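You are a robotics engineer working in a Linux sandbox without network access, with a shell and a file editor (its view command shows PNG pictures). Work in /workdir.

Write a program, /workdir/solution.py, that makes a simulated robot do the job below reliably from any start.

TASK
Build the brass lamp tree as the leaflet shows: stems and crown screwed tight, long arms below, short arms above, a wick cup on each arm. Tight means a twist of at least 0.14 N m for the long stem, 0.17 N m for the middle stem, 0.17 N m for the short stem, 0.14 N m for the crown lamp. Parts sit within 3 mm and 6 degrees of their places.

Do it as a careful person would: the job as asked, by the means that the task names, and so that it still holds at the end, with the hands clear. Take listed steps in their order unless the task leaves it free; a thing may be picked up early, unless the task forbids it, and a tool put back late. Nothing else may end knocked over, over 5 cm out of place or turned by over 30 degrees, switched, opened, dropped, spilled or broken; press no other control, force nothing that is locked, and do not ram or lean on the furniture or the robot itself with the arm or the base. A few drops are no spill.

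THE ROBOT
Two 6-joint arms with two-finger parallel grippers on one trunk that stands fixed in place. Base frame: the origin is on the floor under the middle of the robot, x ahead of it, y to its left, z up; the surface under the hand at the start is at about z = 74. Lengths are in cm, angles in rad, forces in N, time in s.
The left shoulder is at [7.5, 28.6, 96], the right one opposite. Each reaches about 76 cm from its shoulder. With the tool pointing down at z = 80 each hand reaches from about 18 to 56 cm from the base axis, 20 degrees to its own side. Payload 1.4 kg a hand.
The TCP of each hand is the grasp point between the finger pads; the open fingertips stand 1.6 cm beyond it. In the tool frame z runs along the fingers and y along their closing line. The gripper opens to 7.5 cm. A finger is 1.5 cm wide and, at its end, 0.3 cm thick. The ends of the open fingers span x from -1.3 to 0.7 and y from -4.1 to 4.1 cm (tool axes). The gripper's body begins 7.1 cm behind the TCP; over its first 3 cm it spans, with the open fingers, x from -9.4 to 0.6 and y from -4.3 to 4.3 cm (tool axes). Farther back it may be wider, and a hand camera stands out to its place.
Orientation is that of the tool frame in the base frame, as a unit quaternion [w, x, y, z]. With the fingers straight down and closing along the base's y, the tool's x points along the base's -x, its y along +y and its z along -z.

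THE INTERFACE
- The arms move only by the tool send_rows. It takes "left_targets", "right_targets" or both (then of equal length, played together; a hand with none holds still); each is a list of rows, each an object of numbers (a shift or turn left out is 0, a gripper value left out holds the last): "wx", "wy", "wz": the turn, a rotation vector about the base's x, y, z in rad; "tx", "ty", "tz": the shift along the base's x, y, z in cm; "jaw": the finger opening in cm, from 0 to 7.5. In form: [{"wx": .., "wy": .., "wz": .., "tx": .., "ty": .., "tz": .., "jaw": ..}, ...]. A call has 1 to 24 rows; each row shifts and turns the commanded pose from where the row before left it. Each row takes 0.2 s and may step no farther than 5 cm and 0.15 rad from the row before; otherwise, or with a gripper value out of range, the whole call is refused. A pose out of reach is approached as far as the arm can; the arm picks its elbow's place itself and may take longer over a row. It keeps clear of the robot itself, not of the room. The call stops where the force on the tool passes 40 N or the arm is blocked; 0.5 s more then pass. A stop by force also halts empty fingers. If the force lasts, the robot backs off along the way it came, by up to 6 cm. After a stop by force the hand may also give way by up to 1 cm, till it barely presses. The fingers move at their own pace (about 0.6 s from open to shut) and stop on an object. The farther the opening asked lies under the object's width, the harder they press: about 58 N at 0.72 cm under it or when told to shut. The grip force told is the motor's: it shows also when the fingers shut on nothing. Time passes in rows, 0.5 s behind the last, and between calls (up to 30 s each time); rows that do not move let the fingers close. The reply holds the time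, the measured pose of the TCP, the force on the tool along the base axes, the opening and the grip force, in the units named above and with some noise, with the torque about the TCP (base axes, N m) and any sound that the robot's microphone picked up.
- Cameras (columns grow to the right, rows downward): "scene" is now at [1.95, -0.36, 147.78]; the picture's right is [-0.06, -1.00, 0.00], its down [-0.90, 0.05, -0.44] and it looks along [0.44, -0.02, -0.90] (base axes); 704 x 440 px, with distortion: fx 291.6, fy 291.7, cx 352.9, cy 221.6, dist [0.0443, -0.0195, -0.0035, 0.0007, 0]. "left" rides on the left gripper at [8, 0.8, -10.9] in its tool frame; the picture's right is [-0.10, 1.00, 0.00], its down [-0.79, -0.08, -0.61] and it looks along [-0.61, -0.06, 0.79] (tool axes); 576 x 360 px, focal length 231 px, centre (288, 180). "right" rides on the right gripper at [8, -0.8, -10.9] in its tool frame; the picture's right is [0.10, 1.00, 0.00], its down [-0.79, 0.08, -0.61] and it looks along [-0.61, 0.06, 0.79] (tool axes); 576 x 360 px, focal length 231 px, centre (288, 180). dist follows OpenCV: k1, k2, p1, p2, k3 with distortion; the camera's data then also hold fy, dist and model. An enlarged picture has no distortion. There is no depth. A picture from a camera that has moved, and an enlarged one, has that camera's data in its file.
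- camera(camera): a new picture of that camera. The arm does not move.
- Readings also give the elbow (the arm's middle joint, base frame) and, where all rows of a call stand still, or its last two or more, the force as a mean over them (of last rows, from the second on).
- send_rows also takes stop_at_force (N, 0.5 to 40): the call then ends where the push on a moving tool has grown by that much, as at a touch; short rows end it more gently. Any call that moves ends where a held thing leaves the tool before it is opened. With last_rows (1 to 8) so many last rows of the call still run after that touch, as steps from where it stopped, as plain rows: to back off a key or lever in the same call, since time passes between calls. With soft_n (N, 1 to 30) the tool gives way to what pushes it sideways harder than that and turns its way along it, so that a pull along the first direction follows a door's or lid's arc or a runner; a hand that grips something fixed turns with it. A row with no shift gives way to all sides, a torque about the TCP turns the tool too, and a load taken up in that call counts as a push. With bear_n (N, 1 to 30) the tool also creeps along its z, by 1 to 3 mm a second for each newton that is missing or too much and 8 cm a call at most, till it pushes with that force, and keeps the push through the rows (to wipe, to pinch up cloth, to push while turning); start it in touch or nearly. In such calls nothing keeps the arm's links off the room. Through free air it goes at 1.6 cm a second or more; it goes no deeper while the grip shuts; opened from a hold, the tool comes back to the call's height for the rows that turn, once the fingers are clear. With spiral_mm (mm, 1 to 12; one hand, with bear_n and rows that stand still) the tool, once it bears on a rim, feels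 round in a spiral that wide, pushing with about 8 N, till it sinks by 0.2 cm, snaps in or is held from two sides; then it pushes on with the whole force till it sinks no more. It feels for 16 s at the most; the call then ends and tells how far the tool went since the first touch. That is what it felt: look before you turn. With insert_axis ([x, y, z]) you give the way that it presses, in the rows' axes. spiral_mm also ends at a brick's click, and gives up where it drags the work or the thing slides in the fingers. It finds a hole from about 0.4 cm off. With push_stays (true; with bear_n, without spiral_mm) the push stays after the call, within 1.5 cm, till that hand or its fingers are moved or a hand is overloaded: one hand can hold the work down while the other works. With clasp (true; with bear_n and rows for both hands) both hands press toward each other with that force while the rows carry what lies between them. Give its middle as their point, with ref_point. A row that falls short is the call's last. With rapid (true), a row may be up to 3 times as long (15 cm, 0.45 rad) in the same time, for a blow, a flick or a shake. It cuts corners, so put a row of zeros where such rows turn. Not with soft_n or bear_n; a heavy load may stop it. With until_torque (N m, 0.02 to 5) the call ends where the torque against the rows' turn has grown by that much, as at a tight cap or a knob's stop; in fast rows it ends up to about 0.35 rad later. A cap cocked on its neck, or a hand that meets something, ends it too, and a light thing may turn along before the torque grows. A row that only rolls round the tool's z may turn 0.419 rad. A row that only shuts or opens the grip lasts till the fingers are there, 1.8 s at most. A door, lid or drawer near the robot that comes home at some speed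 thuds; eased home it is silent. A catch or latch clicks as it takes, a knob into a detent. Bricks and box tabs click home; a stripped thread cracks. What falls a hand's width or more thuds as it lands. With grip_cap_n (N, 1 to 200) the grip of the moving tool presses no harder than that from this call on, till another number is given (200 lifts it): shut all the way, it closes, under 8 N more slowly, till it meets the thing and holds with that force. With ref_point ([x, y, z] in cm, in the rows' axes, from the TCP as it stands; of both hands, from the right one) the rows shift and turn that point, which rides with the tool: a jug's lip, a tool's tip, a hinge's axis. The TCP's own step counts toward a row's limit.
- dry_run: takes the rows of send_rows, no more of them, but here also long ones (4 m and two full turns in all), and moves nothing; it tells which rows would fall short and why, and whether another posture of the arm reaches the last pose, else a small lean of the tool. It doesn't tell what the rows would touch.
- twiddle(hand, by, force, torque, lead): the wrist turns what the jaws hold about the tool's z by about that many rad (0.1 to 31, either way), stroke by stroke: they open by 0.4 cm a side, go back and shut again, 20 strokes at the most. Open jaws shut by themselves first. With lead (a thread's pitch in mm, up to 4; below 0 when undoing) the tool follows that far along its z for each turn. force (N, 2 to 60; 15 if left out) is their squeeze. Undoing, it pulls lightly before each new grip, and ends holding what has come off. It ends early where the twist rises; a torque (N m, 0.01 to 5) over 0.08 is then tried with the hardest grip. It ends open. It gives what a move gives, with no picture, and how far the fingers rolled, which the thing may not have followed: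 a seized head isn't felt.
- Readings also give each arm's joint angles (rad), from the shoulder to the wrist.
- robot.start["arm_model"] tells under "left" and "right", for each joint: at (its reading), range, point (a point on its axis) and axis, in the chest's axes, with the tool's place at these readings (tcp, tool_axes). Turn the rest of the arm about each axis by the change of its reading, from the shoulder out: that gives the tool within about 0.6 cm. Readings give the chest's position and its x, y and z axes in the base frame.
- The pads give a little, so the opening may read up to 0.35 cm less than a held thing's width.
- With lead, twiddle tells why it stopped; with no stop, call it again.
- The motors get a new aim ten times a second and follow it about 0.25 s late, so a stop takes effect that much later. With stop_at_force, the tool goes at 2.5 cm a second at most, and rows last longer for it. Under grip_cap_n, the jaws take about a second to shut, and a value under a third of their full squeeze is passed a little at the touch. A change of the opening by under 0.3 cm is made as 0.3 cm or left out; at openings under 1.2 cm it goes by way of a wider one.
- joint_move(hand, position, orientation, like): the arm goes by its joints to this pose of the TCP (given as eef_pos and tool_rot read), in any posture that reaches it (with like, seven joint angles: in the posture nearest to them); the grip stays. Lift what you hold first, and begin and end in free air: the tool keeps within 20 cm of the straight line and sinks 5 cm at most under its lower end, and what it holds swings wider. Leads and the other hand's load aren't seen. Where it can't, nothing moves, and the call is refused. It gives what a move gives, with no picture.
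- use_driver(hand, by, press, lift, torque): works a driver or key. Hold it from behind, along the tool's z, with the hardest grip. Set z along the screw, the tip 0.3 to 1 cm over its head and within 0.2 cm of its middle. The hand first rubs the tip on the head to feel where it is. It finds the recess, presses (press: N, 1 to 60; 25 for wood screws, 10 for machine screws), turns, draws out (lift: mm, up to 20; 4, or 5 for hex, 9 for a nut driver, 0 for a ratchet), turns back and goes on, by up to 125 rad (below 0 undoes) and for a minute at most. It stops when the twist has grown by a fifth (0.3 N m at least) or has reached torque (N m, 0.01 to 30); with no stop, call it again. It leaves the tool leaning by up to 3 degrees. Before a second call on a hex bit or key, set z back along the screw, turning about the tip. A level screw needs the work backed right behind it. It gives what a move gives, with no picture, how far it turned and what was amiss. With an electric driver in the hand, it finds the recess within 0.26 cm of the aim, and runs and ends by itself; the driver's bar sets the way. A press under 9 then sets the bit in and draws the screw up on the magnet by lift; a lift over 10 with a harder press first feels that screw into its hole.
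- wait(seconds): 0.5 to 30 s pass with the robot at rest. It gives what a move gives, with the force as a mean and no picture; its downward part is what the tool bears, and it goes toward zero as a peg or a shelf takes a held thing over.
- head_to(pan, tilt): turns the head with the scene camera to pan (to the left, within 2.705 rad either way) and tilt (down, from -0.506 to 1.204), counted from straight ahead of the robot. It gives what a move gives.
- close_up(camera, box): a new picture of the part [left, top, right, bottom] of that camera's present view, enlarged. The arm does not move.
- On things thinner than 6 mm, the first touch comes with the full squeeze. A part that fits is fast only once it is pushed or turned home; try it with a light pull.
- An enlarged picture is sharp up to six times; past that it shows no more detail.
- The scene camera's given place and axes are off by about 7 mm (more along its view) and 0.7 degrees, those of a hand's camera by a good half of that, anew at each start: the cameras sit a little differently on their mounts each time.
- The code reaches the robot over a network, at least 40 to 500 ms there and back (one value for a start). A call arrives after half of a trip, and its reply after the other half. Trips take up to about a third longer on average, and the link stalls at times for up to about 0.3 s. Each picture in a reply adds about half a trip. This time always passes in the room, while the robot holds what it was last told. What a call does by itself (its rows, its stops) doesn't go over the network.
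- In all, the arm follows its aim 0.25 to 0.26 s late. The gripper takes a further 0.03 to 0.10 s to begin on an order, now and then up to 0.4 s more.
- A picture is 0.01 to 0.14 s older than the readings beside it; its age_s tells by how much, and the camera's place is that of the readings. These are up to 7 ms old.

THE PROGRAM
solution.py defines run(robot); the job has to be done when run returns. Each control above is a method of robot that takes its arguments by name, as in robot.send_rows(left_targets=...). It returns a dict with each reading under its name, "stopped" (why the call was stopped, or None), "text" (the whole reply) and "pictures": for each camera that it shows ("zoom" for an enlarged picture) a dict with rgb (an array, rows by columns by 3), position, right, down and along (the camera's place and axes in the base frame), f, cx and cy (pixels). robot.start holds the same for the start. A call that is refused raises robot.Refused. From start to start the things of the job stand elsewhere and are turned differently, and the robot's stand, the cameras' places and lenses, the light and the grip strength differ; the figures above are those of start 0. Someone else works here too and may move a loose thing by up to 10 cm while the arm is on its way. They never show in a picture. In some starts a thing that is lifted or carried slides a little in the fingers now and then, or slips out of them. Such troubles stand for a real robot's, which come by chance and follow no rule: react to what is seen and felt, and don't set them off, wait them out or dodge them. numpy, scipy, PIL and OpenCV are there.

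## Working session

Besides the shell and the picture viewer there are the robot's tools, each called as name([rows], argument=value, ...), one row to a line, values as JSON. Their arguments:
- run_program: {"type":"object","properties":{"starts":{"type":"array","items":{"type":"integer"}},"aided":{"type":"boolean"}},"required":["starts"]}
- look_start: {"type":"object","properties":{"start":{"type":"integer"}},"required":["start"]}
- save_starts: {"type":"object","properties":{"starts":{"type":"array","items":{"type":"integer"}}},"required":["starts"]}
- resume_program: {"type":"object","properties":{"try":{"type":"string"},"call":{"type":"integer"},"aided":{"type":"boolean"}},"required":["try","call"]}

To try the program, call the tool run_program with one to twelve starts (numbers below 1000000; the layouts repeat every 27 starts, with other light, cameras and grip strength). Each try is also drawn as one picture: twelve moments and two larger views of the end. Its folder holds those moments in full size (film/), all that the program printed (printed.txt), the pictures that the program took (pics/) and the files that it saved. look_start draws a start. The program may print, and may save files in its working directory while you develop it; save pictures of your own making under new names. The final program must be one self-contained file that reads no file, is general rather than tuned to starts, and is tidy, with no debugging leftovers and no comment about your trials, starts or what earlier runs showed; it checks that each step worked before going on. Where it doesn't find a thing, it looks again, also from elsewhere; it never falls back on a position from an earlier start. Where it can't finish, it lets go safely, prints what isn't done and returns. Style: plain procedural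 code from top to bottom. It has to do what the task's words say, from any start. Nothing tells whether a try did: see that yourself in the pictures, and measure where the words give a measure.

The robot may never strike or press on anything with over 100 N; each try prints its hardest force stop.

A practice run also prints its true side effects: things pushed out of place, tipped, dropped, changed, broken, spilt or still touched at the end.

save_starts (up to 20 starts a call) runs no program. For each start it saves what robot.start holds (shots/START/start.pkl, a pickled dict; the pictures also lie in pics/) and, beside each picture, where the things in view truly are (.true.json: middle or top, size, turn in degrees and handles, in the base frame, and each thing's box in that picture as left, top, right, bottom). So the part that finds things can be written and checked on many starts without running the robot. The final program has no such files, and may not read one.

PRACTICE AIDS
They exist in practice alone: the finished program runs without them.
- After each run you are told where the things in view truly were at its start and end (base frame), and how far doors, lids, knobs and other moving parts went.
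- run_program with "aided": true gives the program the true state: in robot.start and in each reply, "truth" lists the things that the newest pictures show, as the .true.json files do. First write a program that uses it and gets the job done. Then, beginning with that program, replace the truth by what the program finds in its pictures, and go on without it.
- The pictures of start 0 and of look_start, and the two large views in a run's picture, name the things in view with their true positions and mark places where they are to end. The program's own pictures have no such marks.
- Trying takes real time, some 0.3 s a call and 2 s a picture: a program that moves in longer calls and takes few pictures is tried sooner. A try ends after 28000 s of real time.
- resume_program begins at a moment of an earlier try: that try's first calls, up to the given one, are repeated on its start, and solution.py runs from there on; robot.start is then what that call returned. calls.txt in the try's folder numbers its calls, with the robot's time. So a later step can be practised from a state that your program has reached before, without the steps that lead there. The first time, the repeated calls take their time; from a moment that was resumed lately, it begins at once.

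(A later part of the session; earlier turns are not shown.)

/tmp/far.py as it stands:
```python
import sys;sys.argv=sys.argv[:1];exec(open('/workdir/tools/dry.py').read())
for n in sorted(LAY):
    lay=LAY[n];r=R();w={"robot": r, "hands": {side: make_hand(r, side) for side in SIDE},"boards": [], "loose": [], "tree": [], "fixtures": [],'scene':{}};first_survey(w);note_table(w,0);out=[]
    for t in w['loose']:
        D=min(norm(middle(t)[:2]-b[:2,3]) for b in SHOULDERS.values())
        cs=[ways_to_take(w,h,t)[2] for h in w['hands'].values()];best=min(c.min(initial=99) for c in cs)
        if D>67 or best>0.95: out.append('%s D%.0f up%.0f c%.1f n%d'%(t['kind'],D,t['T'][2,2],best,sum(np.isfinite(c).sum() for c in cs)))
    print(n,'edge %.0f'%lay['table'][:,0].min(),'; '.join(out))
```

```bash
cd /workdir && cat src/80_skills.py && cat exp/far.py
```

```text
# ---------------------------------------------------------------- handling things

FULL_GRIP, CROWN_GRIP = 200, 30
PITCH, THREAD, UNSCREWED = 0.125, 0.5, 0.8


def reparent(frame, parent):
    frame.update(T=placed(frame) if parent is None else inverse(placed(parent)) @ placed(frame), parent=parent)


def come_to(world, hand, thing, grasp, jaw):
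    """Brings the fingers to a loose thing, led by the hand's camera."""
    reset_base(hand)
    world["in work"], name = thing, "the " + thing["kind"]
    travel_to(world, hand, backed_off(thing["T"] @ grasp, STAND_OFF), jaw)
    if is_screened(world, hand, backed_off(thing["T"] @ grasp[None], 2.4), thing)[0]:
        find_hand(world, hand)
    check(look_at(world, hand, thing), name + " is not where it was")
    check(joint_room(hand, joints_for(hand["base"], thing["T"] @ grasp)) > 0, name + " is out of reach")
    home_in(hand, backed_off(thing["T"] @ grasp, 2.4), within=(0.25, 0.25, 0.6), turned_within=0.03)
    check(look_at(world, hand, thing), name + " is not before the fingers")
    home_in(hand, backed_off(thing["T"] @ grasp, 1.2), (0, 0, 1), (0.3, 0.3, 0.5), 0.03)
    check(norm((backed_off(thing["T"] @ grasp, 1.2) - hand["T"])[:3, 3]) < 1, "the hand does not get to " + name)
    glide(hand, backed_off(thing["T"] @ grasp, 0.1))
    home_in(hand, thing["T"] @ grasp, (0, 0, 1), (0.15, 0.15, 0.13), 0.02, 4)


def pick(world, plan):
    """Grips a loose thing as planned and lifts it."""
    hand, thing, grasp, name = plan["hand"], plan["thing"], plan["grasp"], "the " + plan["thing"]["kind"]
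    say('PICK', name, hand['side'], middle(thing).round(1), 'up %.2f w %.2f lean %.0f cost %.2f' % (thing['T'][2, 2], plan['width'], np.degrees(np.arccos(-(thing['T'] @ grasp)[2, 2])), plan['cost']), 'elbow %.2f' % joints_for(hand['base'], thing['T'] @ grasp)[2])  # DEV
    come_to(world, hand, thing, grasp, roomy_opening(world, hand, thing["T"] @ grasp, plan["width"]))
    set_jaws(hand, 0, grip_cap_n=FULL_GRIP)
    say('  jaw', hand['jaw'])  # DEV
    check(max(0.25, plan["width"] - 1) < hand["jaw"] < plan["width"] + 0.3, "the fingers missed " + name)
    world["loose"] = without(world["loose"], thing)
    miss = difference(inverse(thing["T"] @ grasp) @ hand["T"], np.eye(4))
    thing.update(T=inverse(grasp @ shift(miss[0], 0, miss[2]) @ turn(1, miss[4])), parent=hand)
    hand["held"] = thing
    above = moved(hand["T"], 3.5 * UP)
    glide(hand, above)
    home_in(hand, above, within=(2, 2, 1), turned_within=0.1)
    check(look_at(world, hand, thing), name + " slipped")


def sweep(world, thing):
    """Sweeps a thing that no grasp reaches out of its corner with the fingertips."""
    hand = nearest_hand(world, middle(thing))
    start, way = plan_sweep(world, hand, thing)
    say('SWEEP', thing['kind'], middle(thing).round(1), way.round(1), 'lean %.0f' % np.degrees(np.arccos(-start[2, 2])))  # DEV
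    come_to(world, hand, thing, inverse(thing["T"]) @ start, opening_for(0))
    glide(hand, moved(hand["T"], -0.2 * UP), 0.1, free=False)
    glide(hand, moved(hand["T"], way - 0.1 * UP), 0.1, free=False)
    glide(hand, moved(hand["T"], STAND_OFF * UP), free=False)
    thing["T"] = moved(thing["T"], way)


def let_go(world, hand):
    """Opens the fingers and lifts them off the thing that they held."""
    reparent(hand["held"], None)
    hand["held"] = None
    set_jaws(hand, roomy_opening(world, hand, hand["T"], hand["jaw"]))
    glide(hand, backed_off(hand["T"], STAND_OFF))


def set_down(world, hand, goal):
    """Stands the held thing on the table in that pose; by feel, if the camera can't make it out."""
    thing = hand["held"]
    say('SET DOWN', goal[:3, 3].round(1), 'up %.2f' % goal[2, 2])  # DEV
    travel_to(world, hand, moved(goal, STAND_OFF * UP) @ inverse(thing["T"]))
    seen, T = look_at(world, hand, thing), goal @ inverse(thing["T"])
    if seen:
        glide(hand, moved(T, 0.7 * UP))
        home_in(hand, moved(T, 0.5 * UP), within=(0.5, 0.5, 0.3))
    touch = {} if seen else {"stop_at_force": 12, "may_stop": True}
    glide(hand, moved(hand["T"], (T[2, 3] - hand["T"][2, 3] - 0.8) * UP), 0.1, free=False, carrying=False, **touch)
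    world["loose"].append(thing)
    let_go(world, hand)
    thing["T"] = moved(thing["T"], (TABLE - points_of(thing)[:, 2].min()) * UP)
    check(look_at(world, hand, thing), "the " + thing["kind"] + " did not stay as it was set down")


def move_aside(world, thing):
    """Sets a thing down where the builder can take it beside the finished tree. Tells whether a hand could."""
    grasps, widths, costs = grasps_for(make_thing(thing["kind"], np.eye(4)))
    plan = plan_move(world, thing, grasps, widths, (1 + CARE) * costs + 1 + grasps[:, 2, 2], [world["tree room"]])
    if plan["cost"] < np.inf:
        pick(world, plan)
        set_down(world, plan["hand"], plan["goal"])
    return plan["cost"] < np.inf


def fetch(world, things, parts):
    """Gets one of the things into the builder's hand by a grasp that suits one of the parts, and returns that part.

    If need be, it is set down on the way, by either hand.
    """
    builder, kind = world["builder"], parts[0]["kind"]
    turns = turn(2, np.linspace(0, 2 * np.pi, 1 if kind in ARM_REACH else SLOTS.get(kind, 24), endpoint=False))
    goals = np.vstack([seat_of(part) @ turns for part in parts])
    grasps, widths, risks = grasps_for(make_thing(kind, np.eye(4)), 6000)
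    costs = work_costs(builder, RANDOM.choice(goals, len(grasps)) @ grasps, widths, world["tree"] + [BODY], (1 + CARE) * risks, 3000)
    check(np.isfinite(costs).any(), "no grasp suits the place of the " + kind)
    costs = np.minimum(costs, np.where(grasps[:, 2, 2] < -0.35, costs.min() + risks + 1.5, np.inf))
    ready = [a[np.isfinite(costs)] for a in (grasps, widths, costs)]
    for _ in range(6):
        plan = direct = cheapest(plan_carry(world, builder, thing, goals, care=CARE) for thing in things)
        if direct["cost"] > costs.min() + 1.2:
            plan = cheapest([direct] + [plan_move(world, thing, *ready) for thing in things])
        if plan["cost"] == np.inf:
            around = sorted(without(world["loose"], things[0]), key=lambda other: norm(middle(other) - middle(things[0])))
            if any(move_aside(world, other) for other in around if norm(middle(other) - middle(things[0])) < 12):
                continue
            things[0]["troubles"] += 1
            sweep(world, things[0])
            break
        pick(world, plan)
        if plan is direct:
            part = parts[plan["choice"] // len(turns)]
            part["seat"] = part["seat"] @ turns[plan["choice"] % len(turns)]
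            return part
        set_down(world, plan["hand"], plan["goal"])
        things = [plan["thing"]]
    raise RuntimeError("the " + kind + " does not come to hand")


def seat_of(part):
    return placed(part["parent"]) @ part["seat"]


def insert(world, hand, part):
    """Lowers the held thing onto the seat of a part, or onto the start of its thread."""
    thing, kind = hand["held"], part["kind"]
    rise = TAB if kind in ARM_REACH else STUD + HUB_HEIGHT * (kind in SLOTS)
    tip = shift(0, 0, -TAB * (kind in ARM_REACH))
    depth, leeway = 0.4 if kind in TWISTS else rise, 0.045 if kind in ARM_REACH else 0.09

    def mouth():
        return seat_of(part) @ shift(0, 0, rise) @ tip

    def tool_at(x, y, z):
        return mouth() @ shift(x, y, z) @ inverse(thing["T"] @ tip)

    def tip_place():
        return (inverse(mouth()) @ placed(thing) @ tip)[:3, 3]

    def by_shoulder(q, up):
        return q + [0, up / jacobian_at(hand["base"], q, (thing["T"] @ tip)[:3, 3])[2, 1], 0, 0, 0, 0]

    def tell(text): say(' ', text, (10 * tip_place()).round(1), (1e3 * difference(placed(thing) @ tip, mouth())[3:]).round(0), brief(hand))  # DEV
    say('INSERT', kind, 'lean %.0f' % np.degrees(np.arccos(-tool_at(0, 0, 0)[2, 2])))  # DEV
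    take_places(world, joints_for(hand["base"], tool_at(0, 0, 1.8)), None, seat_of(part)[:3, 3])
    check(watch(world, hand, thing, GRIP_PLAY, part), "the " + kind + " or its seat has moved")
    home_in(hand, tool_at(0, 0, 0.9), (thing["T"] @ tip)[:3, 3], (0.3, 0.3, 0.4), 0.02)
    drift = np.zeros(2)
    for aside in 0.08 * np.array([(0, 0), (0, 0), (0, 1), (0, -1), (1, 0), (-1, 0)]):
        for k in range(3):
            landing = joints_for(hand["base"], tool_at(*(aside - drift), 0))
            over = forward(hand["base"], by_shoulder(landing, np.clip(tip_place()[2], 0.35, 0.55)))
            if k and norm(((over - hand["T"]) @ thing["T"] @ tip)[:2, 3]) < 1.25 * leeway:
                break
            home_in(hand, over, (thing["T"] @ tip)[:3, 3], (leeway, leeway, 0.17))
            if k < 2:
                check(watch(world, hand, thing, GRIP_PLAY, part), "the " + kind + " or its seat has moved")
        tell('over')  # DEV
        follow(hand, [by_shoulder(hand["q"], -0.7 - tip_place()[2])], 0.06, free=False)
        drift += np.clip(0.7 * (tip_place()[:2] - aside), -0.07, 0.07)
        tell('down')  # DEV
        if tip_place()[2] > -0.42:
            watch(world, hand, thing, GRIP_PLAY, part)
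            tell('seen')  # DEV
        if tip_place()[2] < -0.23:
            break
        follow(hand, [by_shoulder(hand["q"], 0.6)], 0.2, free=False)
    check(tip_place()[2] < -0.23, "the " + kind + " does not go in")
    for push in (0.4, 1.2, 2.4):
        glide(hand, tool_at(0, 0, -depth - push), 0.15, free=False, carrying=False)
        tell('pushed')  # DEV
        if tip_place()[2] < 0.1 - depth:
            break
    watch(world, hand, thing, GRIP_PLAY, part)
    tell('seen')  # DEV
    if norm(tip_place()[:2]) > 0.45 or tip_place()[2] > -min(0.5 * depth, 0.6):
        glide(hand, moved(hand["T"], (depth + 1.5) * UP), free=False)
        raise RuntimeError("the " + kind + " is not in its place")


def is_seated(world, part, highest=0.2):
    """Whether the cameras show a part upright on its seat, or at most so high above it; None if they don't show it."""
    if not watch(world, world["builder"], part, ((0.1, 0.1, 0.3), 0.05), part):
        return None
    off = inverse(part["seat"]) @ part["T"]
    say('SEAT', part['kind'], (10 * off[:3, 3]).round(1), (1e3 * rotvec(off[:3, :3])).round(0))  # DEV
    return bool(norm(off[:2, 3]) < 0.25 and -0.3 < off[2, 3] < highest and angle_between(off[:3, 2], UP) < 0.09)


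def mount(world, part):
    """Puts the thing in the builder's hand in as a part of the tree, and sees that it sits there."""
    hand, kind = world["builder"], part["kind"]
    insert(world, hand, part)
    part["T"] = inverse(placed(part["parent"])) @ placed(hand["held"])
    world["tree"].append(part)
    let_go(world, hand)
    check(is_seated(world, part, UNSCREWED if kind in TWISTS else 0.2), "the " + kind + " does not sit in its place")


def screw_down(world, part):
    """Turns a part home in long strokes, and at last bit by bit, until the twist has grown well beyond the one asked for."""
    hand, kind = world["builder"], part["kind"]
    width, grip = (5.6, CROWN_GRIP) if kind == "crown" else (2.16, FULL_GRIP)
    wide = min(width + 2.5, WIDE_OPEN)
    take_places(world, joints_for(hand["base"], moved(plan_stroke(hand, part)[0], 2.8 * UP)), wide, seat_of(part)[:3, 3])
    check(is_seated(world, part, UNSCREWED), "the " + kind + " is not on its thread")
    stroke, height = plan_stroke(hand, part), (inverse(part["seat"]) @ part["T"])[2, 3]
    home_in(hand, moved(stroke[0], 2 * UP), within=(0.4, 0.4, 1), turned_within=0.03)
    glide(hand, stroke[0])
    twists, sunk, at = [0], 0, 0
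    for _ in range(80):
        easy_steps = int((min(height, THREAD) - 0.05 - sunk) / PITCH * 2 * np.pi / STROKE_STEP)
        end = min(at + max(easy_steps, 2 if twists[-1] > 0.08 else 6), len(stroke) - 1)
        depths = np.minimum(sunk + (np.arange(len(stroke)) - at) * STROKE_STEP / (2 * np.pi) * PITCH, height)
        q = joints_for(hand["base"], moved(stroke, -(depths + 0.1)[:, None] * UP))
        follow(hand, list(q[end:at:-4][::-1]), 1.5, free=False, before=[0] * (at == 0), may_stop=True, grip_cap_n=grip)
        check(abs(hand["jaw"] - width) < 0.5, "the fingers missed the " + kind)
        twist = hand["reply"][hand["side"] + "_wrist_torque"][2]
        world["free twists"] += [twist] * (easy_steps > 11)
        twists.append(twist - np.median(world["free twists"]))
        say('  stroke', at, end, '%.2f' % sunk, hand['jaw'], twist, lagof(hand)[5])  # DEV
        tight = min(twists[-2:]) > 1.3 * TWISTS[kind]
        if tight:
            break
        sunk, at = depths[end], end
        if end > len(stroke) - 3:
            follow(hand, list(q[:end:6][::-1]), 2.3, free=False, before=[wide])
            at = 0
    set_jaws(hand, wide)
    glide(hand, moved(hand["T"], 3 * UP))
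    part["T"] = part["seat"]
    check(tight, "the " + kind + " does not get tight")


LIMIT=1200; MOST_TROUBLES=10
def build_tree(world):
    if "site" in world: look_again(world)
    else:
        get_ready(world)
        if missing_kinds(world): survey(world)
        choose_site(world)
    for _ in range(8):
        save(world,'w%d'%STATE['n'])
        D=lambda t:min(norm(middle(t)[:2]-b[:2,3]) for b in SHOULDERS.values())
        far=sorted((t for t in world['loose'] if D(t)>56 and t['kind']!='foot'),key=D)
        if not far: break
        t=far[-1] if far[-1]['kind']=='cup' else far[0]
        if not move_aside(world,t):
            t['troubles']+=1;sweep(world,t);raise RuntimeError('swept')
    say('MISSING',missing_kinds(world))
    for p in world['parts']: p['done']=True
trial=_run
```

```bash
cd /workdir && cat src/85_recover.py src/90_main.py && cat tools/lg.sh tools/vv.py
```

```text
# ---------------------------------------------------------------- looking again

TREE_ROOM = turned((11.2, 0), (11.2, 16), (8.5, 16.5), (8.5, 23.2), (3, 23.5), (3, 28.5))


def put_away(world, hand):
    """Sets the held thing down on a free spot: as it rests best, or else as it is held."""
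    thing = hand["held"]
    rests = np.vstack([spare_places(world, thing, rest) for rest in rests_of(thing["kind"]) * 5])
    rests = rests @ turn(2, RANDOM.uniform(0, 2 * np.pi, len(rests)) * (thing["kind"] not in ARM_REACH))
    goals = np.vstack([rests, spare_places(world, thing, placed(thing))])
    costs = 0.02 * norm((goals - placed(thing))[:, :3, 3]) - 0.5 * goals[:, 2, 2] + 3 * (np.arange(len(goals)) >= len(rests))
    costs = work_costs(hand, goals @ inverse(thing["T"]), np.full(len(goals), hand["jaw"]), obstacles(world), costs)
    check(costs.min() < np.inf, "no place to set down the " + thing["kind"])
    set_down(world, hand, goals[np.argmin(costs)])


def clear_hands(world):
    """Lifts the hands off whatever they touch, empties them and parks them."""
    hands = sorted(world["hands"].values(), key=lambda hand: hand["held"] is None)
    for hand in hands:
        take_readings(hand, world["robot"].wait(seconds=0.5))
        hand["held"] = hand["held"] if hand["jaw"] > 0.2 else None
        if not hand["held"] and hand["jaw"] < WIDE_OPEN - 0.3:
            set_jaws(hand, opening_for(hand["jaw"]))
        q = joints_for(hand["base"], shift(0, 0, np.arange(5)) @ hand["T"])
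        gap = gaps(body_balls(hand, q, hand["jaw"]), obstacles(world), 2)
        rising = np.cumprod((gap > min(gap[0], 0.3) - 0.1) & (joint_room(hand, q) > 0)) > 0
        if rising[1] and (hand["held"] or gap[0] < 2):
            follow(hand, list(q[rising][1:]), 0.3, free=False, may_stop=True)
    for hand in hands:
        if hand["held"]:
            put_away(world, hand)
        travel(world, hand, PARKED[hand["side"]], WIDE_OPEN)
        reset_base(hand)


def is_gone(views, frame, others):
    """Whether the views show a frame's place, but not its shape there."""
    given = frame["T"]
    shares, counts, _ = fit([(view, frame) for view in views], [belief(frame, 0.1, 0.02)], others, (0.2, 0.1, 0.05))
    frame["T"] = given
    if match(shares, counts) < 0.65: say('  gone?', frame['kind'], middle(frame).round(0), shares.round(2), counts)  # DEV
    return counts.sum() > 30 and match(shares, counts) < (0.5 if frame["kind"] in KIT else 0.25)


def trunk_of(world):
    return [part for part in world["tree"] if part["kind"] not in ("cup", *ARM_REACH)]


def find_foot(world, view):
    """Measures anew where the tree stands, for it may slide on the table."""
    foot, trunk, others = world["tree"][0], trunk_of(world), frames_in(world)
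    given, tries = foot["T"], []
    for slide in [np.zeros(3)] + likely_shifts(view, trunk, others, 11):
        foot["T"] = moved(given, slide)
        settle(view, foot, [])
        tries.append((refit(view, trunk, foot, (0.3, 0.3, 0.001), 1e-4, others, 1.5) - 0.01 * norm(slide), foot["T"]))
    foot["T"] = max(tries, key=lambda t: t[0])[1]
    say('FOOT', np.round([t[0] for t in tries], 2), (10 * difference(foot['T'], given)[:3]).round(1))  # DEV


def turn_to_arms(views, hub, arms, others):
    """Turns a hub about its axis until the arms in it lie on the views' edges."""
    given = hub["T"]
    best, period = (0.4, given), 2 * np.pi / (len(arms) if len(arms) == SLOTS[hub["kind"]] else 1)
    for angle in sorted(wrap(np.arange(0, period, 0.08), period), key=abs):
        hub["T"] = given @ turn(2, angle)
        pairs = [(view, arm) for view in views for arm in arms]
        shares, counts, _ = fit(pairs, [belief(hub, *SEAT_PLAY[hub["kind"]])], others, (0.25, 0.1))
        best = max(best, (match(shares, counts), hub["T"]), key=lambda b: b[0])
        if best[0] > 0.7:
            break
    say('  arms %.2f' % best[0], '%.2f' % difference(best[1], given)[5], shares.round(1), counts)  # DEV
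    hub["T"] = best[1]
    check(best[0] > 0.4 or len(arms) == 1, "the arms of the tree can't be made out")


def find_tree(world):
    """Measures anew how the tree stands and how its hubs are turned. Returns the views that show it."""
    hand, foot = world["builder"], world["tree"][0]
    centre = apply(foot["T"], (0, 0, 16))
    reset_base(hand)
    for q in viewpoints(world, hand, centre, 26, 0.9)[:1]:
        take_places(world, q, WIDE_OPEN, centre)
    points, others = apply(foot["T"], skin(TREE_ROOM)[::20]), frames_in(world)
    views = [still_view(world, camera, points) for camera in (world["scene"], hand["camera"], world["helper"]["camera"])
             if in_sight(camera, centre)]
    find_foot(world, views[0])
    views = [view for view in views if refit(view, trunk_of(world), view["camera"], 0.3, 0.002, others, 1.5) > 0.45]
    check(views, "the tree can't be made out")
    for hub in (part for part in world["tree"] if part["kind"] in SLOTS):
        arms = [part for part in world["tree"] if part["parent"] is hub and part["done"]]
        if arms:
            turn_to_arms(views, hub, arms, others)
        else:
            turn_to_slots(views, hub, others)
        fit([(view, part) for view in views for part in [hub] + arms], [belief(hub, *SEAT_PLAY[hub["kind"]])], others, (0.1, 0.05))
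        say('HUB', hub['kind'], len(views), 'yaw %.1f' % np.degrees(np.arctan2(*placed(hub)[1::-1, 0])))  # DEV
    for view in views: snap(view, world['tree'], others, 'tree')  # DEV
    return views


def look_over_tree(world):
    """Notes the arms and cups that seem to have left their places."""
    views = find_tree(world)
    for part in world["tree"]:
        if part["kind"] in ("cup", *ARM_REACH) and not any(other["parent"] is part for other in world["tree"]):
            part["done"] &= not is_gone(views, part, frames_in(world))


def examine(world, part):
    """Looks at a doubtful part of the tree, from several sides if need be. One that is out of place counts as loose."""
    hand, seated = world["builder"], None
    for distance, steepness in ((20, 0.5), (23, 0.9), (26, 0.6)):
        places = viewpoints(world, hand, middle(part), distance, steepness)
        if seated is None and len(places):
            take_places(world, places[0], WIDE_OPEN, seat_of(part)[:3, 3])
            seated = is_seated(world, part, UNSCREWED if part["kind"] in TWISTS else 0.2)
    part["lost"] = seated is None
    if not seated:
        world["tree"] = without(world["tree"], part)
        world["loose"] += [] if part["lost"] else [make_thing(part["kind"], placed(part))]


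def find_missing(world, view, small, region):
    """Things of the missing kinds in a region of a view, also on the boards or the foot, and the places of other brass."""
    known = frames_in(world)[len(world["boards"]):]
    return find_parts(view, small, region, missing_kinds(world), world["boards"] + world["tree"][:1], known)


def look_closer(world, scene_view, place, guesses):
    """Looks for missing things round a place with a hand's camera, and judges all things there anew by both views."""
    hand = nearest_hand(world, place)
    places = viewpoints(world, hand, place, 22, np.interp(norm((place - hand["base"][:3, 3])[:2]), (45, 70), (1.3, 0.8)))
    if not len(places):
        return
    travel(world, hand, places[0], WIDE_OPEN)
    view = still_view(world, hand["camera"], place[None], 8)
    small = shrunk(view, view["f"] / (8 * project(view, place)[1]))
    region = cv2.circle(np.zeros(small["rgb"].shape[:2], np.uint8), project(small, place)[0].astype(int).tolist(), 80, 1, -1)
    others = world["boards"] + world["tree"]
    landmarks = [frame for frame in others + world["loose"] if norm(middle(frame) - place) < frame["shape"]["radius"] + 10]
    camera_play = 0.02 if refit(view, landmarks, view["camera"], 0.3, 0.002, frames_in(world)) > 0.55 else 0.3
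    guesses += [thing for thing in world["loose"] if norm(middle(thing) - place) < 5]
    world["loose"] = [thing for thing in world["loose"] if norm(middle(thing) - place) >= 5]
    found = find_missing(world, view, small, region)[0] + [thing for thing in guesses if norm(middle(thing) - place) < 5]
    guesses[:] = [thing for thing in guesses if norm(middle(thing) - place) >= 5]
    for thing in found:
        closer = dict(view, camera=dict(view["camera"]))
        beliefs = [belief(thing, (0.3, 0.3, 0.06), 0.05), belief(closer["camera"], camera_play, 0.001)]
        shares, counts, _ = fit([(closer, thing), (scene_view, thing)], beliefs, others + world["loose"], (0.3, 0.15, 0.08, 0.04))
        say('  closer', thing['kind'], middle(thing).round(1), '%.2f' % thing['quality'], shares.round(2), counts, 'low %.2f' % points_of(thing)[:, 2].min())  # DEV
        thing["quality"] = match(shares, counts)
    snap(view, found, others, 'closer')  # DEV
    take_in(world, [thing for thing in found if thing["quality"] > 0.55])


def survey(world):
    """Looks over the table again, forgets the things that have moved, and searches for all that are missing."""
    for hand in world["hands"].values():
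        travel(world, hand, PARKED[hand["side"]], WIDE_OPEN)
    view, others, troubled = overview(world), frames_in(world), world["in work"]
    small = shrunk(view, view["f"] / 640)
    _, wood, cloth, paper = materials(small["rgb"])
    region = find_table(small, cloth, paper)[2]
    if any(is_gone([view], board, others) for board in world["boards"]):
        world["boards"] = max(find_boards(view, small, wood & region), world["boards"], key=len)
    world["loose"] = [thing for thing in world["loose"] if not is_gone([view], thing, others)]
    kept = [middle(thing) for thing in world["loose"]]
    found, puzzles = find_missing(world, view, small, region)
    say('SURVEY', missing_kinds(world), [(t['kind'], middle(t).round(0), round(t['quality'], 2)) for t in found], np.round(puzzles))  # DEV
    snap(view, world['loose'] + found, others, 'survey')  # DEV
    blind_spots = [apply(board["T"], (0, y, 1)) for board in world["boards"] for y in (-7, 7)]
    blind_spots += [foot["T"][:3, 3] + (x, y, 1) for foot in world["tree"][:1] for x, y in ((11, 0), (4, 11), (4, -11))]
    for place in [middle(thing) for thing in found] + puzzles[:4] + blind_spots:
        if missing_kinds(world):
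            look_closer(world, view, place, found)
    take_in(world, found)
    for thing in world["loose"]:
        if troubled and thing["kind"] == troubled["kind"] and all(norm(middle(thing) - place) > 1 for place in kept):
            thing["troubles"] = troubled["troubles"] + 1


def look_again(world):
    """Finds out how things stand after a step has failed."""
    if world.pop('resumed', 0): return  # DEV
    clear_hands(world)
    if world["tree"]:
        find_foot(world, overview(world))
        look_over_tree(world)
    world["loose"] = without(world["loose"], world["in work"])
    for part in due_parts(world):
        if part["lost"] and part["parent"]["done"] and part["kind"] in missing_kinds(world):
            part["T"] = part["seat"]
            world["tree"].append(part)
    for part in [part for part in world["tree"] if not part["done"]]:
        examine(world, part)
    survey(world)


# ---------------------------------------------------------------- building the tree

ELBOW_ROOM, MOST_TROUBLES = 13, 30
HUB_DRAG = 0.12  # how far a hub turns along while the stem above it is tightened


def choose_site(world):
    """Settles which hand builds the tree and where: near its shoulder, with few parts in the way or out of its reach."""
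    spots = free_spots(world, world["boards"] + world["fixtures"], 6.8)[:, :2]
    parts = np.array([middle(thing)[:2] for thing in world["loose"] if thing["kind"] != "foot"])
    crowding = np.clip((ELBOW_ROOM + 1 - cdist(spots, parts)), 0, 1).sum(1) + 0.03 * abs(spots[:, 1]) + np.maximum(31 - spots[:, 0], 0)
    costs = np.array([crowding + ((norm(spots - base[:2, 3]) - 31) / 4.5) ** 4 + np.sum(norm(parts - base[:2, 3]) > 60)
                      for base in SHOULDERS.values()])
    side, best = np.unravel_index(np.argmin(costs), costs.shape)
    world.update(builder=list(world["hands"].values())[side], site=spots[best])
    world["helper"] = world["hands"][OTHER[world["builder"]["side"]]]
    world["tree room"] = {"T": shift(*world["site"], TABLE), "shape": TREE_ROOM}
    say('SITE', world['builder']['side'], world['site'].round(1), 'D %.1f crowd %.1f cost %.1f' % (norm(world['site'] - world['builder']['base'][:2, 3]), crowding[best], costs.min()))  # DEV


def is_in_the_way(world, thing):
    """Whether a thing lies too near the site, or could hardly be taken once the tree stands there."""
    return (norm(middle(thing)[:2] - world["site"]) < ELBOW_ROOM
            or all(len(ways_to_take(world, world[role], thing, 0, [world["tree room"]])[0]) < 8 for role in ("builder", "helper")))


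def stand_foot(world, foot, part):
    """Clears the site as far as the hands can, and stands the foot on it."""
    things = [thing for thing in without(world["loose"], foot) if is_in_the_way(world, thing)]
    things.sort(key=lambda thing: norm(middle(thing)[:2] - world["site"]))
    for _ in range(2):
        things = [thing for thing in things if is_in_the_way(world, thing) and not move_aside(world, thing)]
    check(all(norm(points_of(thing)[:, :2] - world["site"]).min() > 6.5 for thing in things), "the site can't be cleared")
    goals = shift(*world["site"], TABLE) @ turn(2, np.arange(24) * np.pi / 12)
    plan = cheapest(plan_carry(world, hand, foot, goals) for hand in world["hands"].values())
    if plan["cost"] == np.inf and move_aside(world, foot):
        plan = plan_carry(world, world["builder"], foot, goals)
    check(plan["cost"] < np.inf, "no grasp takes the foot to its site")
    pick(world, plan)
    set_down(world, plan["hand"], plan["goal"])
    part["T"] = shift(*foot["T"][:2, 3], TABLE)
    world.update(loose=without(world["loose"], foot), tree=[part])


def turn_seat(world, hub):
    """Turns the lower hub's slots half away from the builder, and one of the upper hub's midway between two of them."""
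    x, y, _ = apply(inverse(placed(hub["parent"])), world["builder"]["base"][:3, 3])
    if hub["kind"] == "three-slot hub":
        x, y, _ = (inverse(placed(hub["parent"])) @ placed(world["tree"][2]))[:3, 0]
    hub["T"] = hub["seat"] = shift(*hub["seat"][:3, 3]) @ turn(2, np.arctan2(y, x) + np.pi / 4 + HUB_DRAG)


def due_parts(world):
    """The parts that are not done, in the leaflet's order."""
    return [part for part in world["parts"] if not part["done"]]


def add_part(world):
    """Does the next step of the leaflet. An arm may go into any free slot of its hub; those that lie flat have first choice."""
    begun = [part for part in world["tree"] if not part["done"]]
    part = (begun + due_parts(world))[0]
    kind = part["kind"]
    if not begun:
        things = sorted((thing for thing in world["loose"] if thing["kind"] == kind),
                        key=lambda thing: norm(middle(thing)[:2] - world["site"]) + 100 * thing["troubles"])
        check(things, "no " + kind + " is to be seen")
        if kind == "foot":
            stand_foot(world, things[0], part)
        elif kind in ARM_REACH:
            on_tree = [thing for thing in things if middle(thing)[2] > TABLE + 9]
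            flat = [thing for thing in things if thing["T"][2, 2] < 0.7 and thing["troubles"] < 2]
            part = fetch(world, on_tree or flat or things, [other for other in due_parts(world) if other["kind"] == kind])
            mount(world, part)
        else:
            if kind in SLOTS:
                turn_seat(world, part)
            mount(world, fetch(world, things[:1], [part]))
    if kind in TWISTS:
        screw_down(world, part)
        find_tree(world)
        check(is_seated(world, part), "the " + kind + " is not screwed home")
    part["done"], world["in work"] = True, None


def build_tree(world):
    """Builds as much of the tree as is left, and looks it over."""
    if "site" in world:
        look_again(world)
    else:
        get_ready(world)
        if missing_kinds(world):
            survey(world)
        choose_site(world)
    for _ in due_parts(world):
        save(world, 'w%d' % STATE['n'])  # DEV
        add_part(world)
    look_over_tree(world)
    check(not due_parts(world), "a part seems to have left its place")


def run(robot):
    world = {"robot": robot, "hands": {side: make_hand(robot, side) for side in SIDE}, "parts": lamp_tree(),
             "boards": [], "loose": [], "tree": [], "fixtures": [], "in work": None, "free twists": [0.08]}
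    world = STATE.get('world', world)  # DEV
    for job, tries in ((build_tree, MOST_TROUBLES), (clear_hands, 4)):
        for _ in range(tries):
            try:
                job(world)
                break
            except (RuntimeError, robot.Refused) as trouble:
                print("Trouble:", trouble)
                say('TROUBLE', trouble); save(world, 't%d' % STATE['n'])  # DEV
    left = [part["kind"] for part in due_parts(world)]
    print("Not done: " + ", ".join(left) if left else "The lamp tree is built.")


# bash tools/lg.sh RUN [from to] : short log
awk -v a=${2:-0} -v b=${3:-99999} '{n=substr($1,2)+0} (n>=a&&n<=b)||$1!~/^\[/' /workdir/runs/$1*/log.txt | grep -v "${HIDE:-  refit\|  home\|  watch\|CREEP\|stroke 0 8\|SAVED}" | sed 's/tcp \[[^]]*\] //; s/ M \[[^]]*\]//; s/  */ /g; s/np.float64//g; s/array//g' | cut -c1-${W:-200}
# python tools/vv.py cols width RUN:n,n,a-b ...   (first snap of each call; n+ for the last)
import os,sys,glob,cv2
sys.path.insert(0,'/workdir/tools');from plot import grid
ims=[];W=int(sys.argv[2])
for a in sys.argv[3:]:
    r,ns=a.split(':');d=sorted(glob.glob('/workdir/runs/'+r.replace('_','_start')))[-1]
    for s in ns.split(','):
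        k=-1 if s[-1]=='+' else 0;t=[int(x) for x in s.strip('+').split('-')]
        for n in range(t[0],t[-1]+1):
            f=sorted(glob.glob(d+'/v%04d_*'%n),key=os.path.getmtime)
            if f: ims.append(cv2.resize(cv2.imread(f[k]),(W,W*5//8),interpolation=cv2.INTER_AREA))
grid(ims,min(int(sys.argv[1]),len(ims)),'/workdir/pics/m.png')
```

```bash
cd /workdir && for s in 1044 1071; do echo == $s; grep -n 'PICK\|SET DOWN\|SWEEP\|sweep\|TROUBLE\|jaw\|rouble' runs/033_start$s/log.txt | cut -c1-170; done
```

```text
== 1044
5:[54 80s] PICK the short stem left [62.7 43.2 74.7] up 0.03 w 2.16 lean 48 cost 3.29 elbow 1.11
11:[65 99s]   jaw 2.06
14:[67 101s] SET DOWN [27.9 22.1 75. ] up 0.03
20:[76 116s] TROUBLE the short stem did not stay as it was set down
31:[107 151s] PICK the long arm right [60.1 -7.3 75.9] up 1.00 w 0.50 lean 49 cost 1.66 elbow 1.03
38:[117 168s]   jaw 0.42
41:[119 170s] SET DOWN [ 44.9 -45.5  75.8] up 0.99
46:[127 184s] PICK the short arm right [ 71.7 -33.5  75.2] up 0.96 w 0.50 lean 53 cost 2.56 elbow 0.83
52:[140 204s]   jaw 0.38
55:[142 206s] SET DOWN [ 35.  -40.4  75.7] up 0.97
60:[158 236s] PICK the four-slot hub left [69.6 50.8 74.9] up 1.00 w 5.40 lean 50 cost 1.94 elbow 1.02
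67:[170 254s]   jaw 5.35
70:[172 257s] SET DOWN [ 50.7 -13.1  74. ] up 1.00
76:[182 278s]   sweep 282 53 gain 0.5 [-0.2 -0.7  0. ]
77:[182 278s] SWEEP short arm [72.8 -3.  75.1] [-5.5 -5.8  0. ] lean 60
83:[198 317s] TROUBLE swept
93:[231 358s]   sweep 266 56 gain -0.5 [-2.8  7.3  0. ]
94:[231 358s] SWEEP short arm [72.7 -3.  75.2] [-3.1  7.4  0. ] lean 58
100:[245 385s] TROUBLE swept
109:[281 434s] PICK the short arm left [70.5  3.  75.2] up 0.97 w 0.59 lean 53 cost 8.34 elbow 0.79
115:[298 459s]   jaw 0.42
119:[300 462s] SET DOWN [28.7  8.8 75.7] up 0.97
125:[310 481s] TROUBLE the short arm did not stay as it was set down
== 1071
7:[54 76s] PICK the short stem left [63.5 42.8 75. ] up 0.04 w 2.16 lean 49 cost 2.26 elbow 1.12
14:[67 98s]   jaw 2.07
17:[69 100s] SET DOWN [39.5 -5.6 75. ] up 0.03
22:[77 114s] PICK the long arm right [60.7 -7.5 75.9] up 1.00 w 0.50 lean 46 cost 2.36 elbow 0.94
28:[88 132s]   jaw 0.44
31:[90 134s] SET DOWN [52.5  3.8 75.8] up 0.99
36:[101 155s] PICK the four-slot hub left [62.1 48.9 74.9] up 1.00 w 5.40 lean 38 cost 1.66 elbow 1.20
42:[113 172s]   jaw 5.37
45:[115 175s] SET DOWN [ 51.8 -10.6  74. ] up 1.00
51:[126 198s] PICK the short arm right [ 72.2 -33.8  75.3] up 0.96 w 0.50 lean 55 cost 3.06 elbow 0.91
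58:[144 229s]   jaw 0.44
61:[146 231s] SET DOWN [ 49.1 -23.6  75.7] up 0.97
66:[155 244s]   sweep 256 52 gain 0.0 [0. 0. 0.]
67:[155 244s] SWEEP short arm [73.4 -3.3 75.2] [-7.   3.8  0. ] lean 58
73:[167 269s] TROUBLE swept
84:[194 300s]   sweep 267 65 gain 0.0 [0. 0. 0.]
85:[194 300s] SWEEP short arm [73.4 -3.3 75.2] [-7.1  3.6  0. ] lean 57
91:[207 327s] TROUBLE swept
98:[231 352s]   sweep 276 57 gain 0.0 [0. 0. 0.]
99:[231 352s] SWEEP short arm [73.4 -3.3 75.2] [-3.5  7.2  0. ] lean 51
105:[245 384s] TROUBLE swept
112:[269 409s]   sweep 288 72 gain 0.7 [-3.8  6.7  0. ]
113:[269 409s] SWEEP short arm [73.4 -3.3 75.2] [-3.8  7.   0. ] lean 55
119:[284 436s] TROUBLE swept
126:[309 464s]   sweep 251 56 gain 0.0 [0. 0. 0.]
127:[309 464s] SWEEP short arm [73.1 -3.  75.2] [-4.   6.9  0. ] lean 59
133:[326 494s] TROUBLE swept
141:[351 522s]   sweep 266 56 gain 0.0 [0. 0. 0.]
142:[351 522s] SWEEP short arm [73.1 -3.  75.2] [-7.4  3.   0. ] lean 58
148:[366 550s] TROUBLE swept
155:[390 575s]   sweep 274 51 gain 0.0 [0. 0. 0.]
156:[390 575s] SWEEP short arm [73.1 -3.  75.2] [-3.8  7.   0. ] lean 54
162:[402 600s] TROUBLE swept
170:[427 632s]   sweep 236 56 gain 0.0 [0. 0. 0.]
171:[427 632s] SWEEP short arm [73.1 -3.  75.2] [-7.8  1.8  0. ] lean 59
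177:[439 655s] TROUBLE swept
184:[464 682s]   sweep 263 48 gain 0.0 [0. 0. 0.]
185:[464 682s] SWEEP short arm [73.1 -3.  75.2] [-5.2  6.1  0. ] lean 50
187:[466 692s] TROUBLE the right arm was stopped: stopped in row 11 (right hand): the force on the tool passed its limit at 40 N (the readings are from after the stop); t
195:[490 717s]   sweep 253 48 gain 0.0 [0. 0. 0.]
196:[490 717s] SWEEP short arm [73.1 -3.  75.2] [-5.2  6.1  0. ] lean 62
202:[506 748s] TROUBLE swept
```

```bash
cd /workdir && HIDE='SAVED\|restate\|CREEP' W=190 bash tools/lg.sh 033_start1044 50 80; HIDE='SAVED\|restate\|CREEP' W=190 bash tools/lg.sh 033_start1044 280 315; ls runs/033_start1044/ | head -100 | tr '\n' ' '
```

```text
[54 80s] SITE right [ 32.5 -10.5] D 32.6 crowd 1.3 cost 8.3
[54 80s] PICK the short stem left [62.7 43.2 74.7] up 0.03 w 2.16 lean 48 cost 3.29 elbow 1.11
[57 88s] thing short stem 1 0.73 first 0.76 n 1 [-1.4 -3. 3. ] [-6. -7. 12.]
[59 91s] home 2 [-0.9 1. -5.4] -> [1.2 1.5 3.3] [-3. -3. 3.]
[60 91s] thing short stem 1 0.79 first 0.81 n 1 [-0.3 1.4 1.5] [ 0. 0. -1.]
[61 93s] home 1 [ 1.1 3.1 -7.2] -> [-2.2 0.3 -1.8] [-8. 12. -0.]
[64 97s] home 2 [-5.6 -0.5 -3.9] -> [-0.6 0.4 -0.9] [-5. -7. 2.]
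[65 99s] jaw 2.06
[66 101s] home 0 [-0.8 -1.8 0.1] -> [-0.8 -1.8 0.1] [-0. 2. -2.]
[67 101s] thing short stem 1 0.88 first 0.89 n 1 [ 0.5 -0.8 -0. ] [-18. 2. -17.]
[67 101s] SET DOWN [27.9 22.1 75. ] up 0.03
[70 106s] thing short stem 1 0.86 first 0.86 n 1 [-0. -0. 0.1] [1. 2. 1.]
[72 110s] home 1 [-2. 0.5 -3.7] -> [-0.6 -0. -0.6] [ 0. 1. -1.]
[74 114s] SOUND heard: thud
[75 116s] SOUND heard: thud
[76 116s] thing short stem 1 0.05 first 0.08 n 3 [0. 0. 0.] [0. 0. 0.]
[76 116s] TROUBLE the short stem did not stay as it was set down
[281 434s] refit cam left 0.77 [1. 1.3 2.3] [ 0. -2. 9.]
[281 434s] PICK the short arm left [70.5 3. 75.2] up 0.97 w 0.59 lean 53 cost 8.34 elbow 0.79
[285 442s] thing short arm 1 0.82 first 0.85 n 1 [ 2. 3.5 -0.8] [ -9. -20. 3.]
[290 450s] home 5 [ 0.8 1.3 -15.4] -> [1.5 0.2 1.3] [-6. -2. -0.]
[291 450s] thing short arm 1 0.82 first 0.83 n 1 [ 0.5 -0.7 1.4] [ -2. -9. -12.]
[292 451s] home 1 [ 4.2 -3.3 -9. ] -> [-0.1 -0.1 2. ] [-5. 2. -0.]
[297 458s] home 4 [3.1 0.2 1.9] -> [ 1.3 -1.9 2.2] [-3. -2. 1.]
[298 459s] jaw 0.42
[299 462s] home 0 [-3.2 1. -8. ] -> [-3.2 1. -8. ] [ 8. 19. -1.]
[300 462s] thing short arm 1 0.79 first 0.80 n 1 [-1.8 -0.4 -1.5] [ 19. -12. -23.]
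[300 462s] SET DOWN [28.7 8.8 75.7] up 0.97
[304 472s] thing short arm 1 0.75 first 0.76 n 1 [0.5 0.1 0.1] [ 8. 1. 16.]
[306 475s] home 1 [-3.4 -0.2 -2.4] -> [-2. 0.2 -1.9] [3. 8. 3.]
[308 479s] SOUND heard: thud, thud
[309 481s] SOUND heard: thud, thud
[310 481s] thing short arm 1 0.08 first 0.10 n 3 [0. 0. 0.] [0. 0. 0.]
[310 481s] TROUBLE the short arm did not stay as it was set down
calls.txt film film.png hang.txt k110.pkl k112.pkl k118.pkl k121.pkl k126.pkl k129.pkl k132.pkl k141.pkl k144.pkl k157.pkl k160.pkl k162.pkl k171.pkl k176.pkl k181.pkl k188.pkl k191.pkl k233.pkl k235.pkl k284.pkl k290.pkl k299.pkl k303.pkl k309.pkl k56.pkl k59.pkl k66.pkl k69.pkl k75.pkl log.txt moves.pkl pics printed.txt solution.py t198.pkl t245.pkl t310.pkl t76.pkl v0057_0.jpg v0060_1.jpg v0067_2.jpg v0070_3.jpg v0076_4.jpg v0095_5.jpg v0098_6.jpg v0098_7.jpg v0101_8.jpg v0101_9.jpg v0104_0.jpg v0104_1.jpg v0107_2.jpg v0107_3.jpg v0111_4.jpg v0113_5.jpg v0119_6.jpg v0122_7.jpg v0127_8.jpg v0130_9.jpg v0133_0.jpg v0142_1.jpg v0145_2.jpg v0158_3.jpg v0161_4.jpg v0163_5.jpg v0172_6.jpg v0177_7.jpg v0182_8.jpg v0189_9.jpg v0192_0.jpg v0216_1.jpg v0219_2.jpg v0219_3.jpg v0222_4.jpg v0222_5.jpg v0225_6.jpg v0225_7.jpg v0228_8.jpg v0228_9.jpg v0231_0.jpg v0231_1.jpg v0234_2.jpg v0236_3.jpg v0266_4.jpg v0269_5.jpg v0269_6.jpg v0272_7.jpg v0272_8.jpg v0275_0.jpg v0275_9.jpg v0278_1.jpg v0278_2.jpg v0281_3.jpg v0281_4.jpg v0285_5.jpg v0291_6.jpg v0300_7.jpg 
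```

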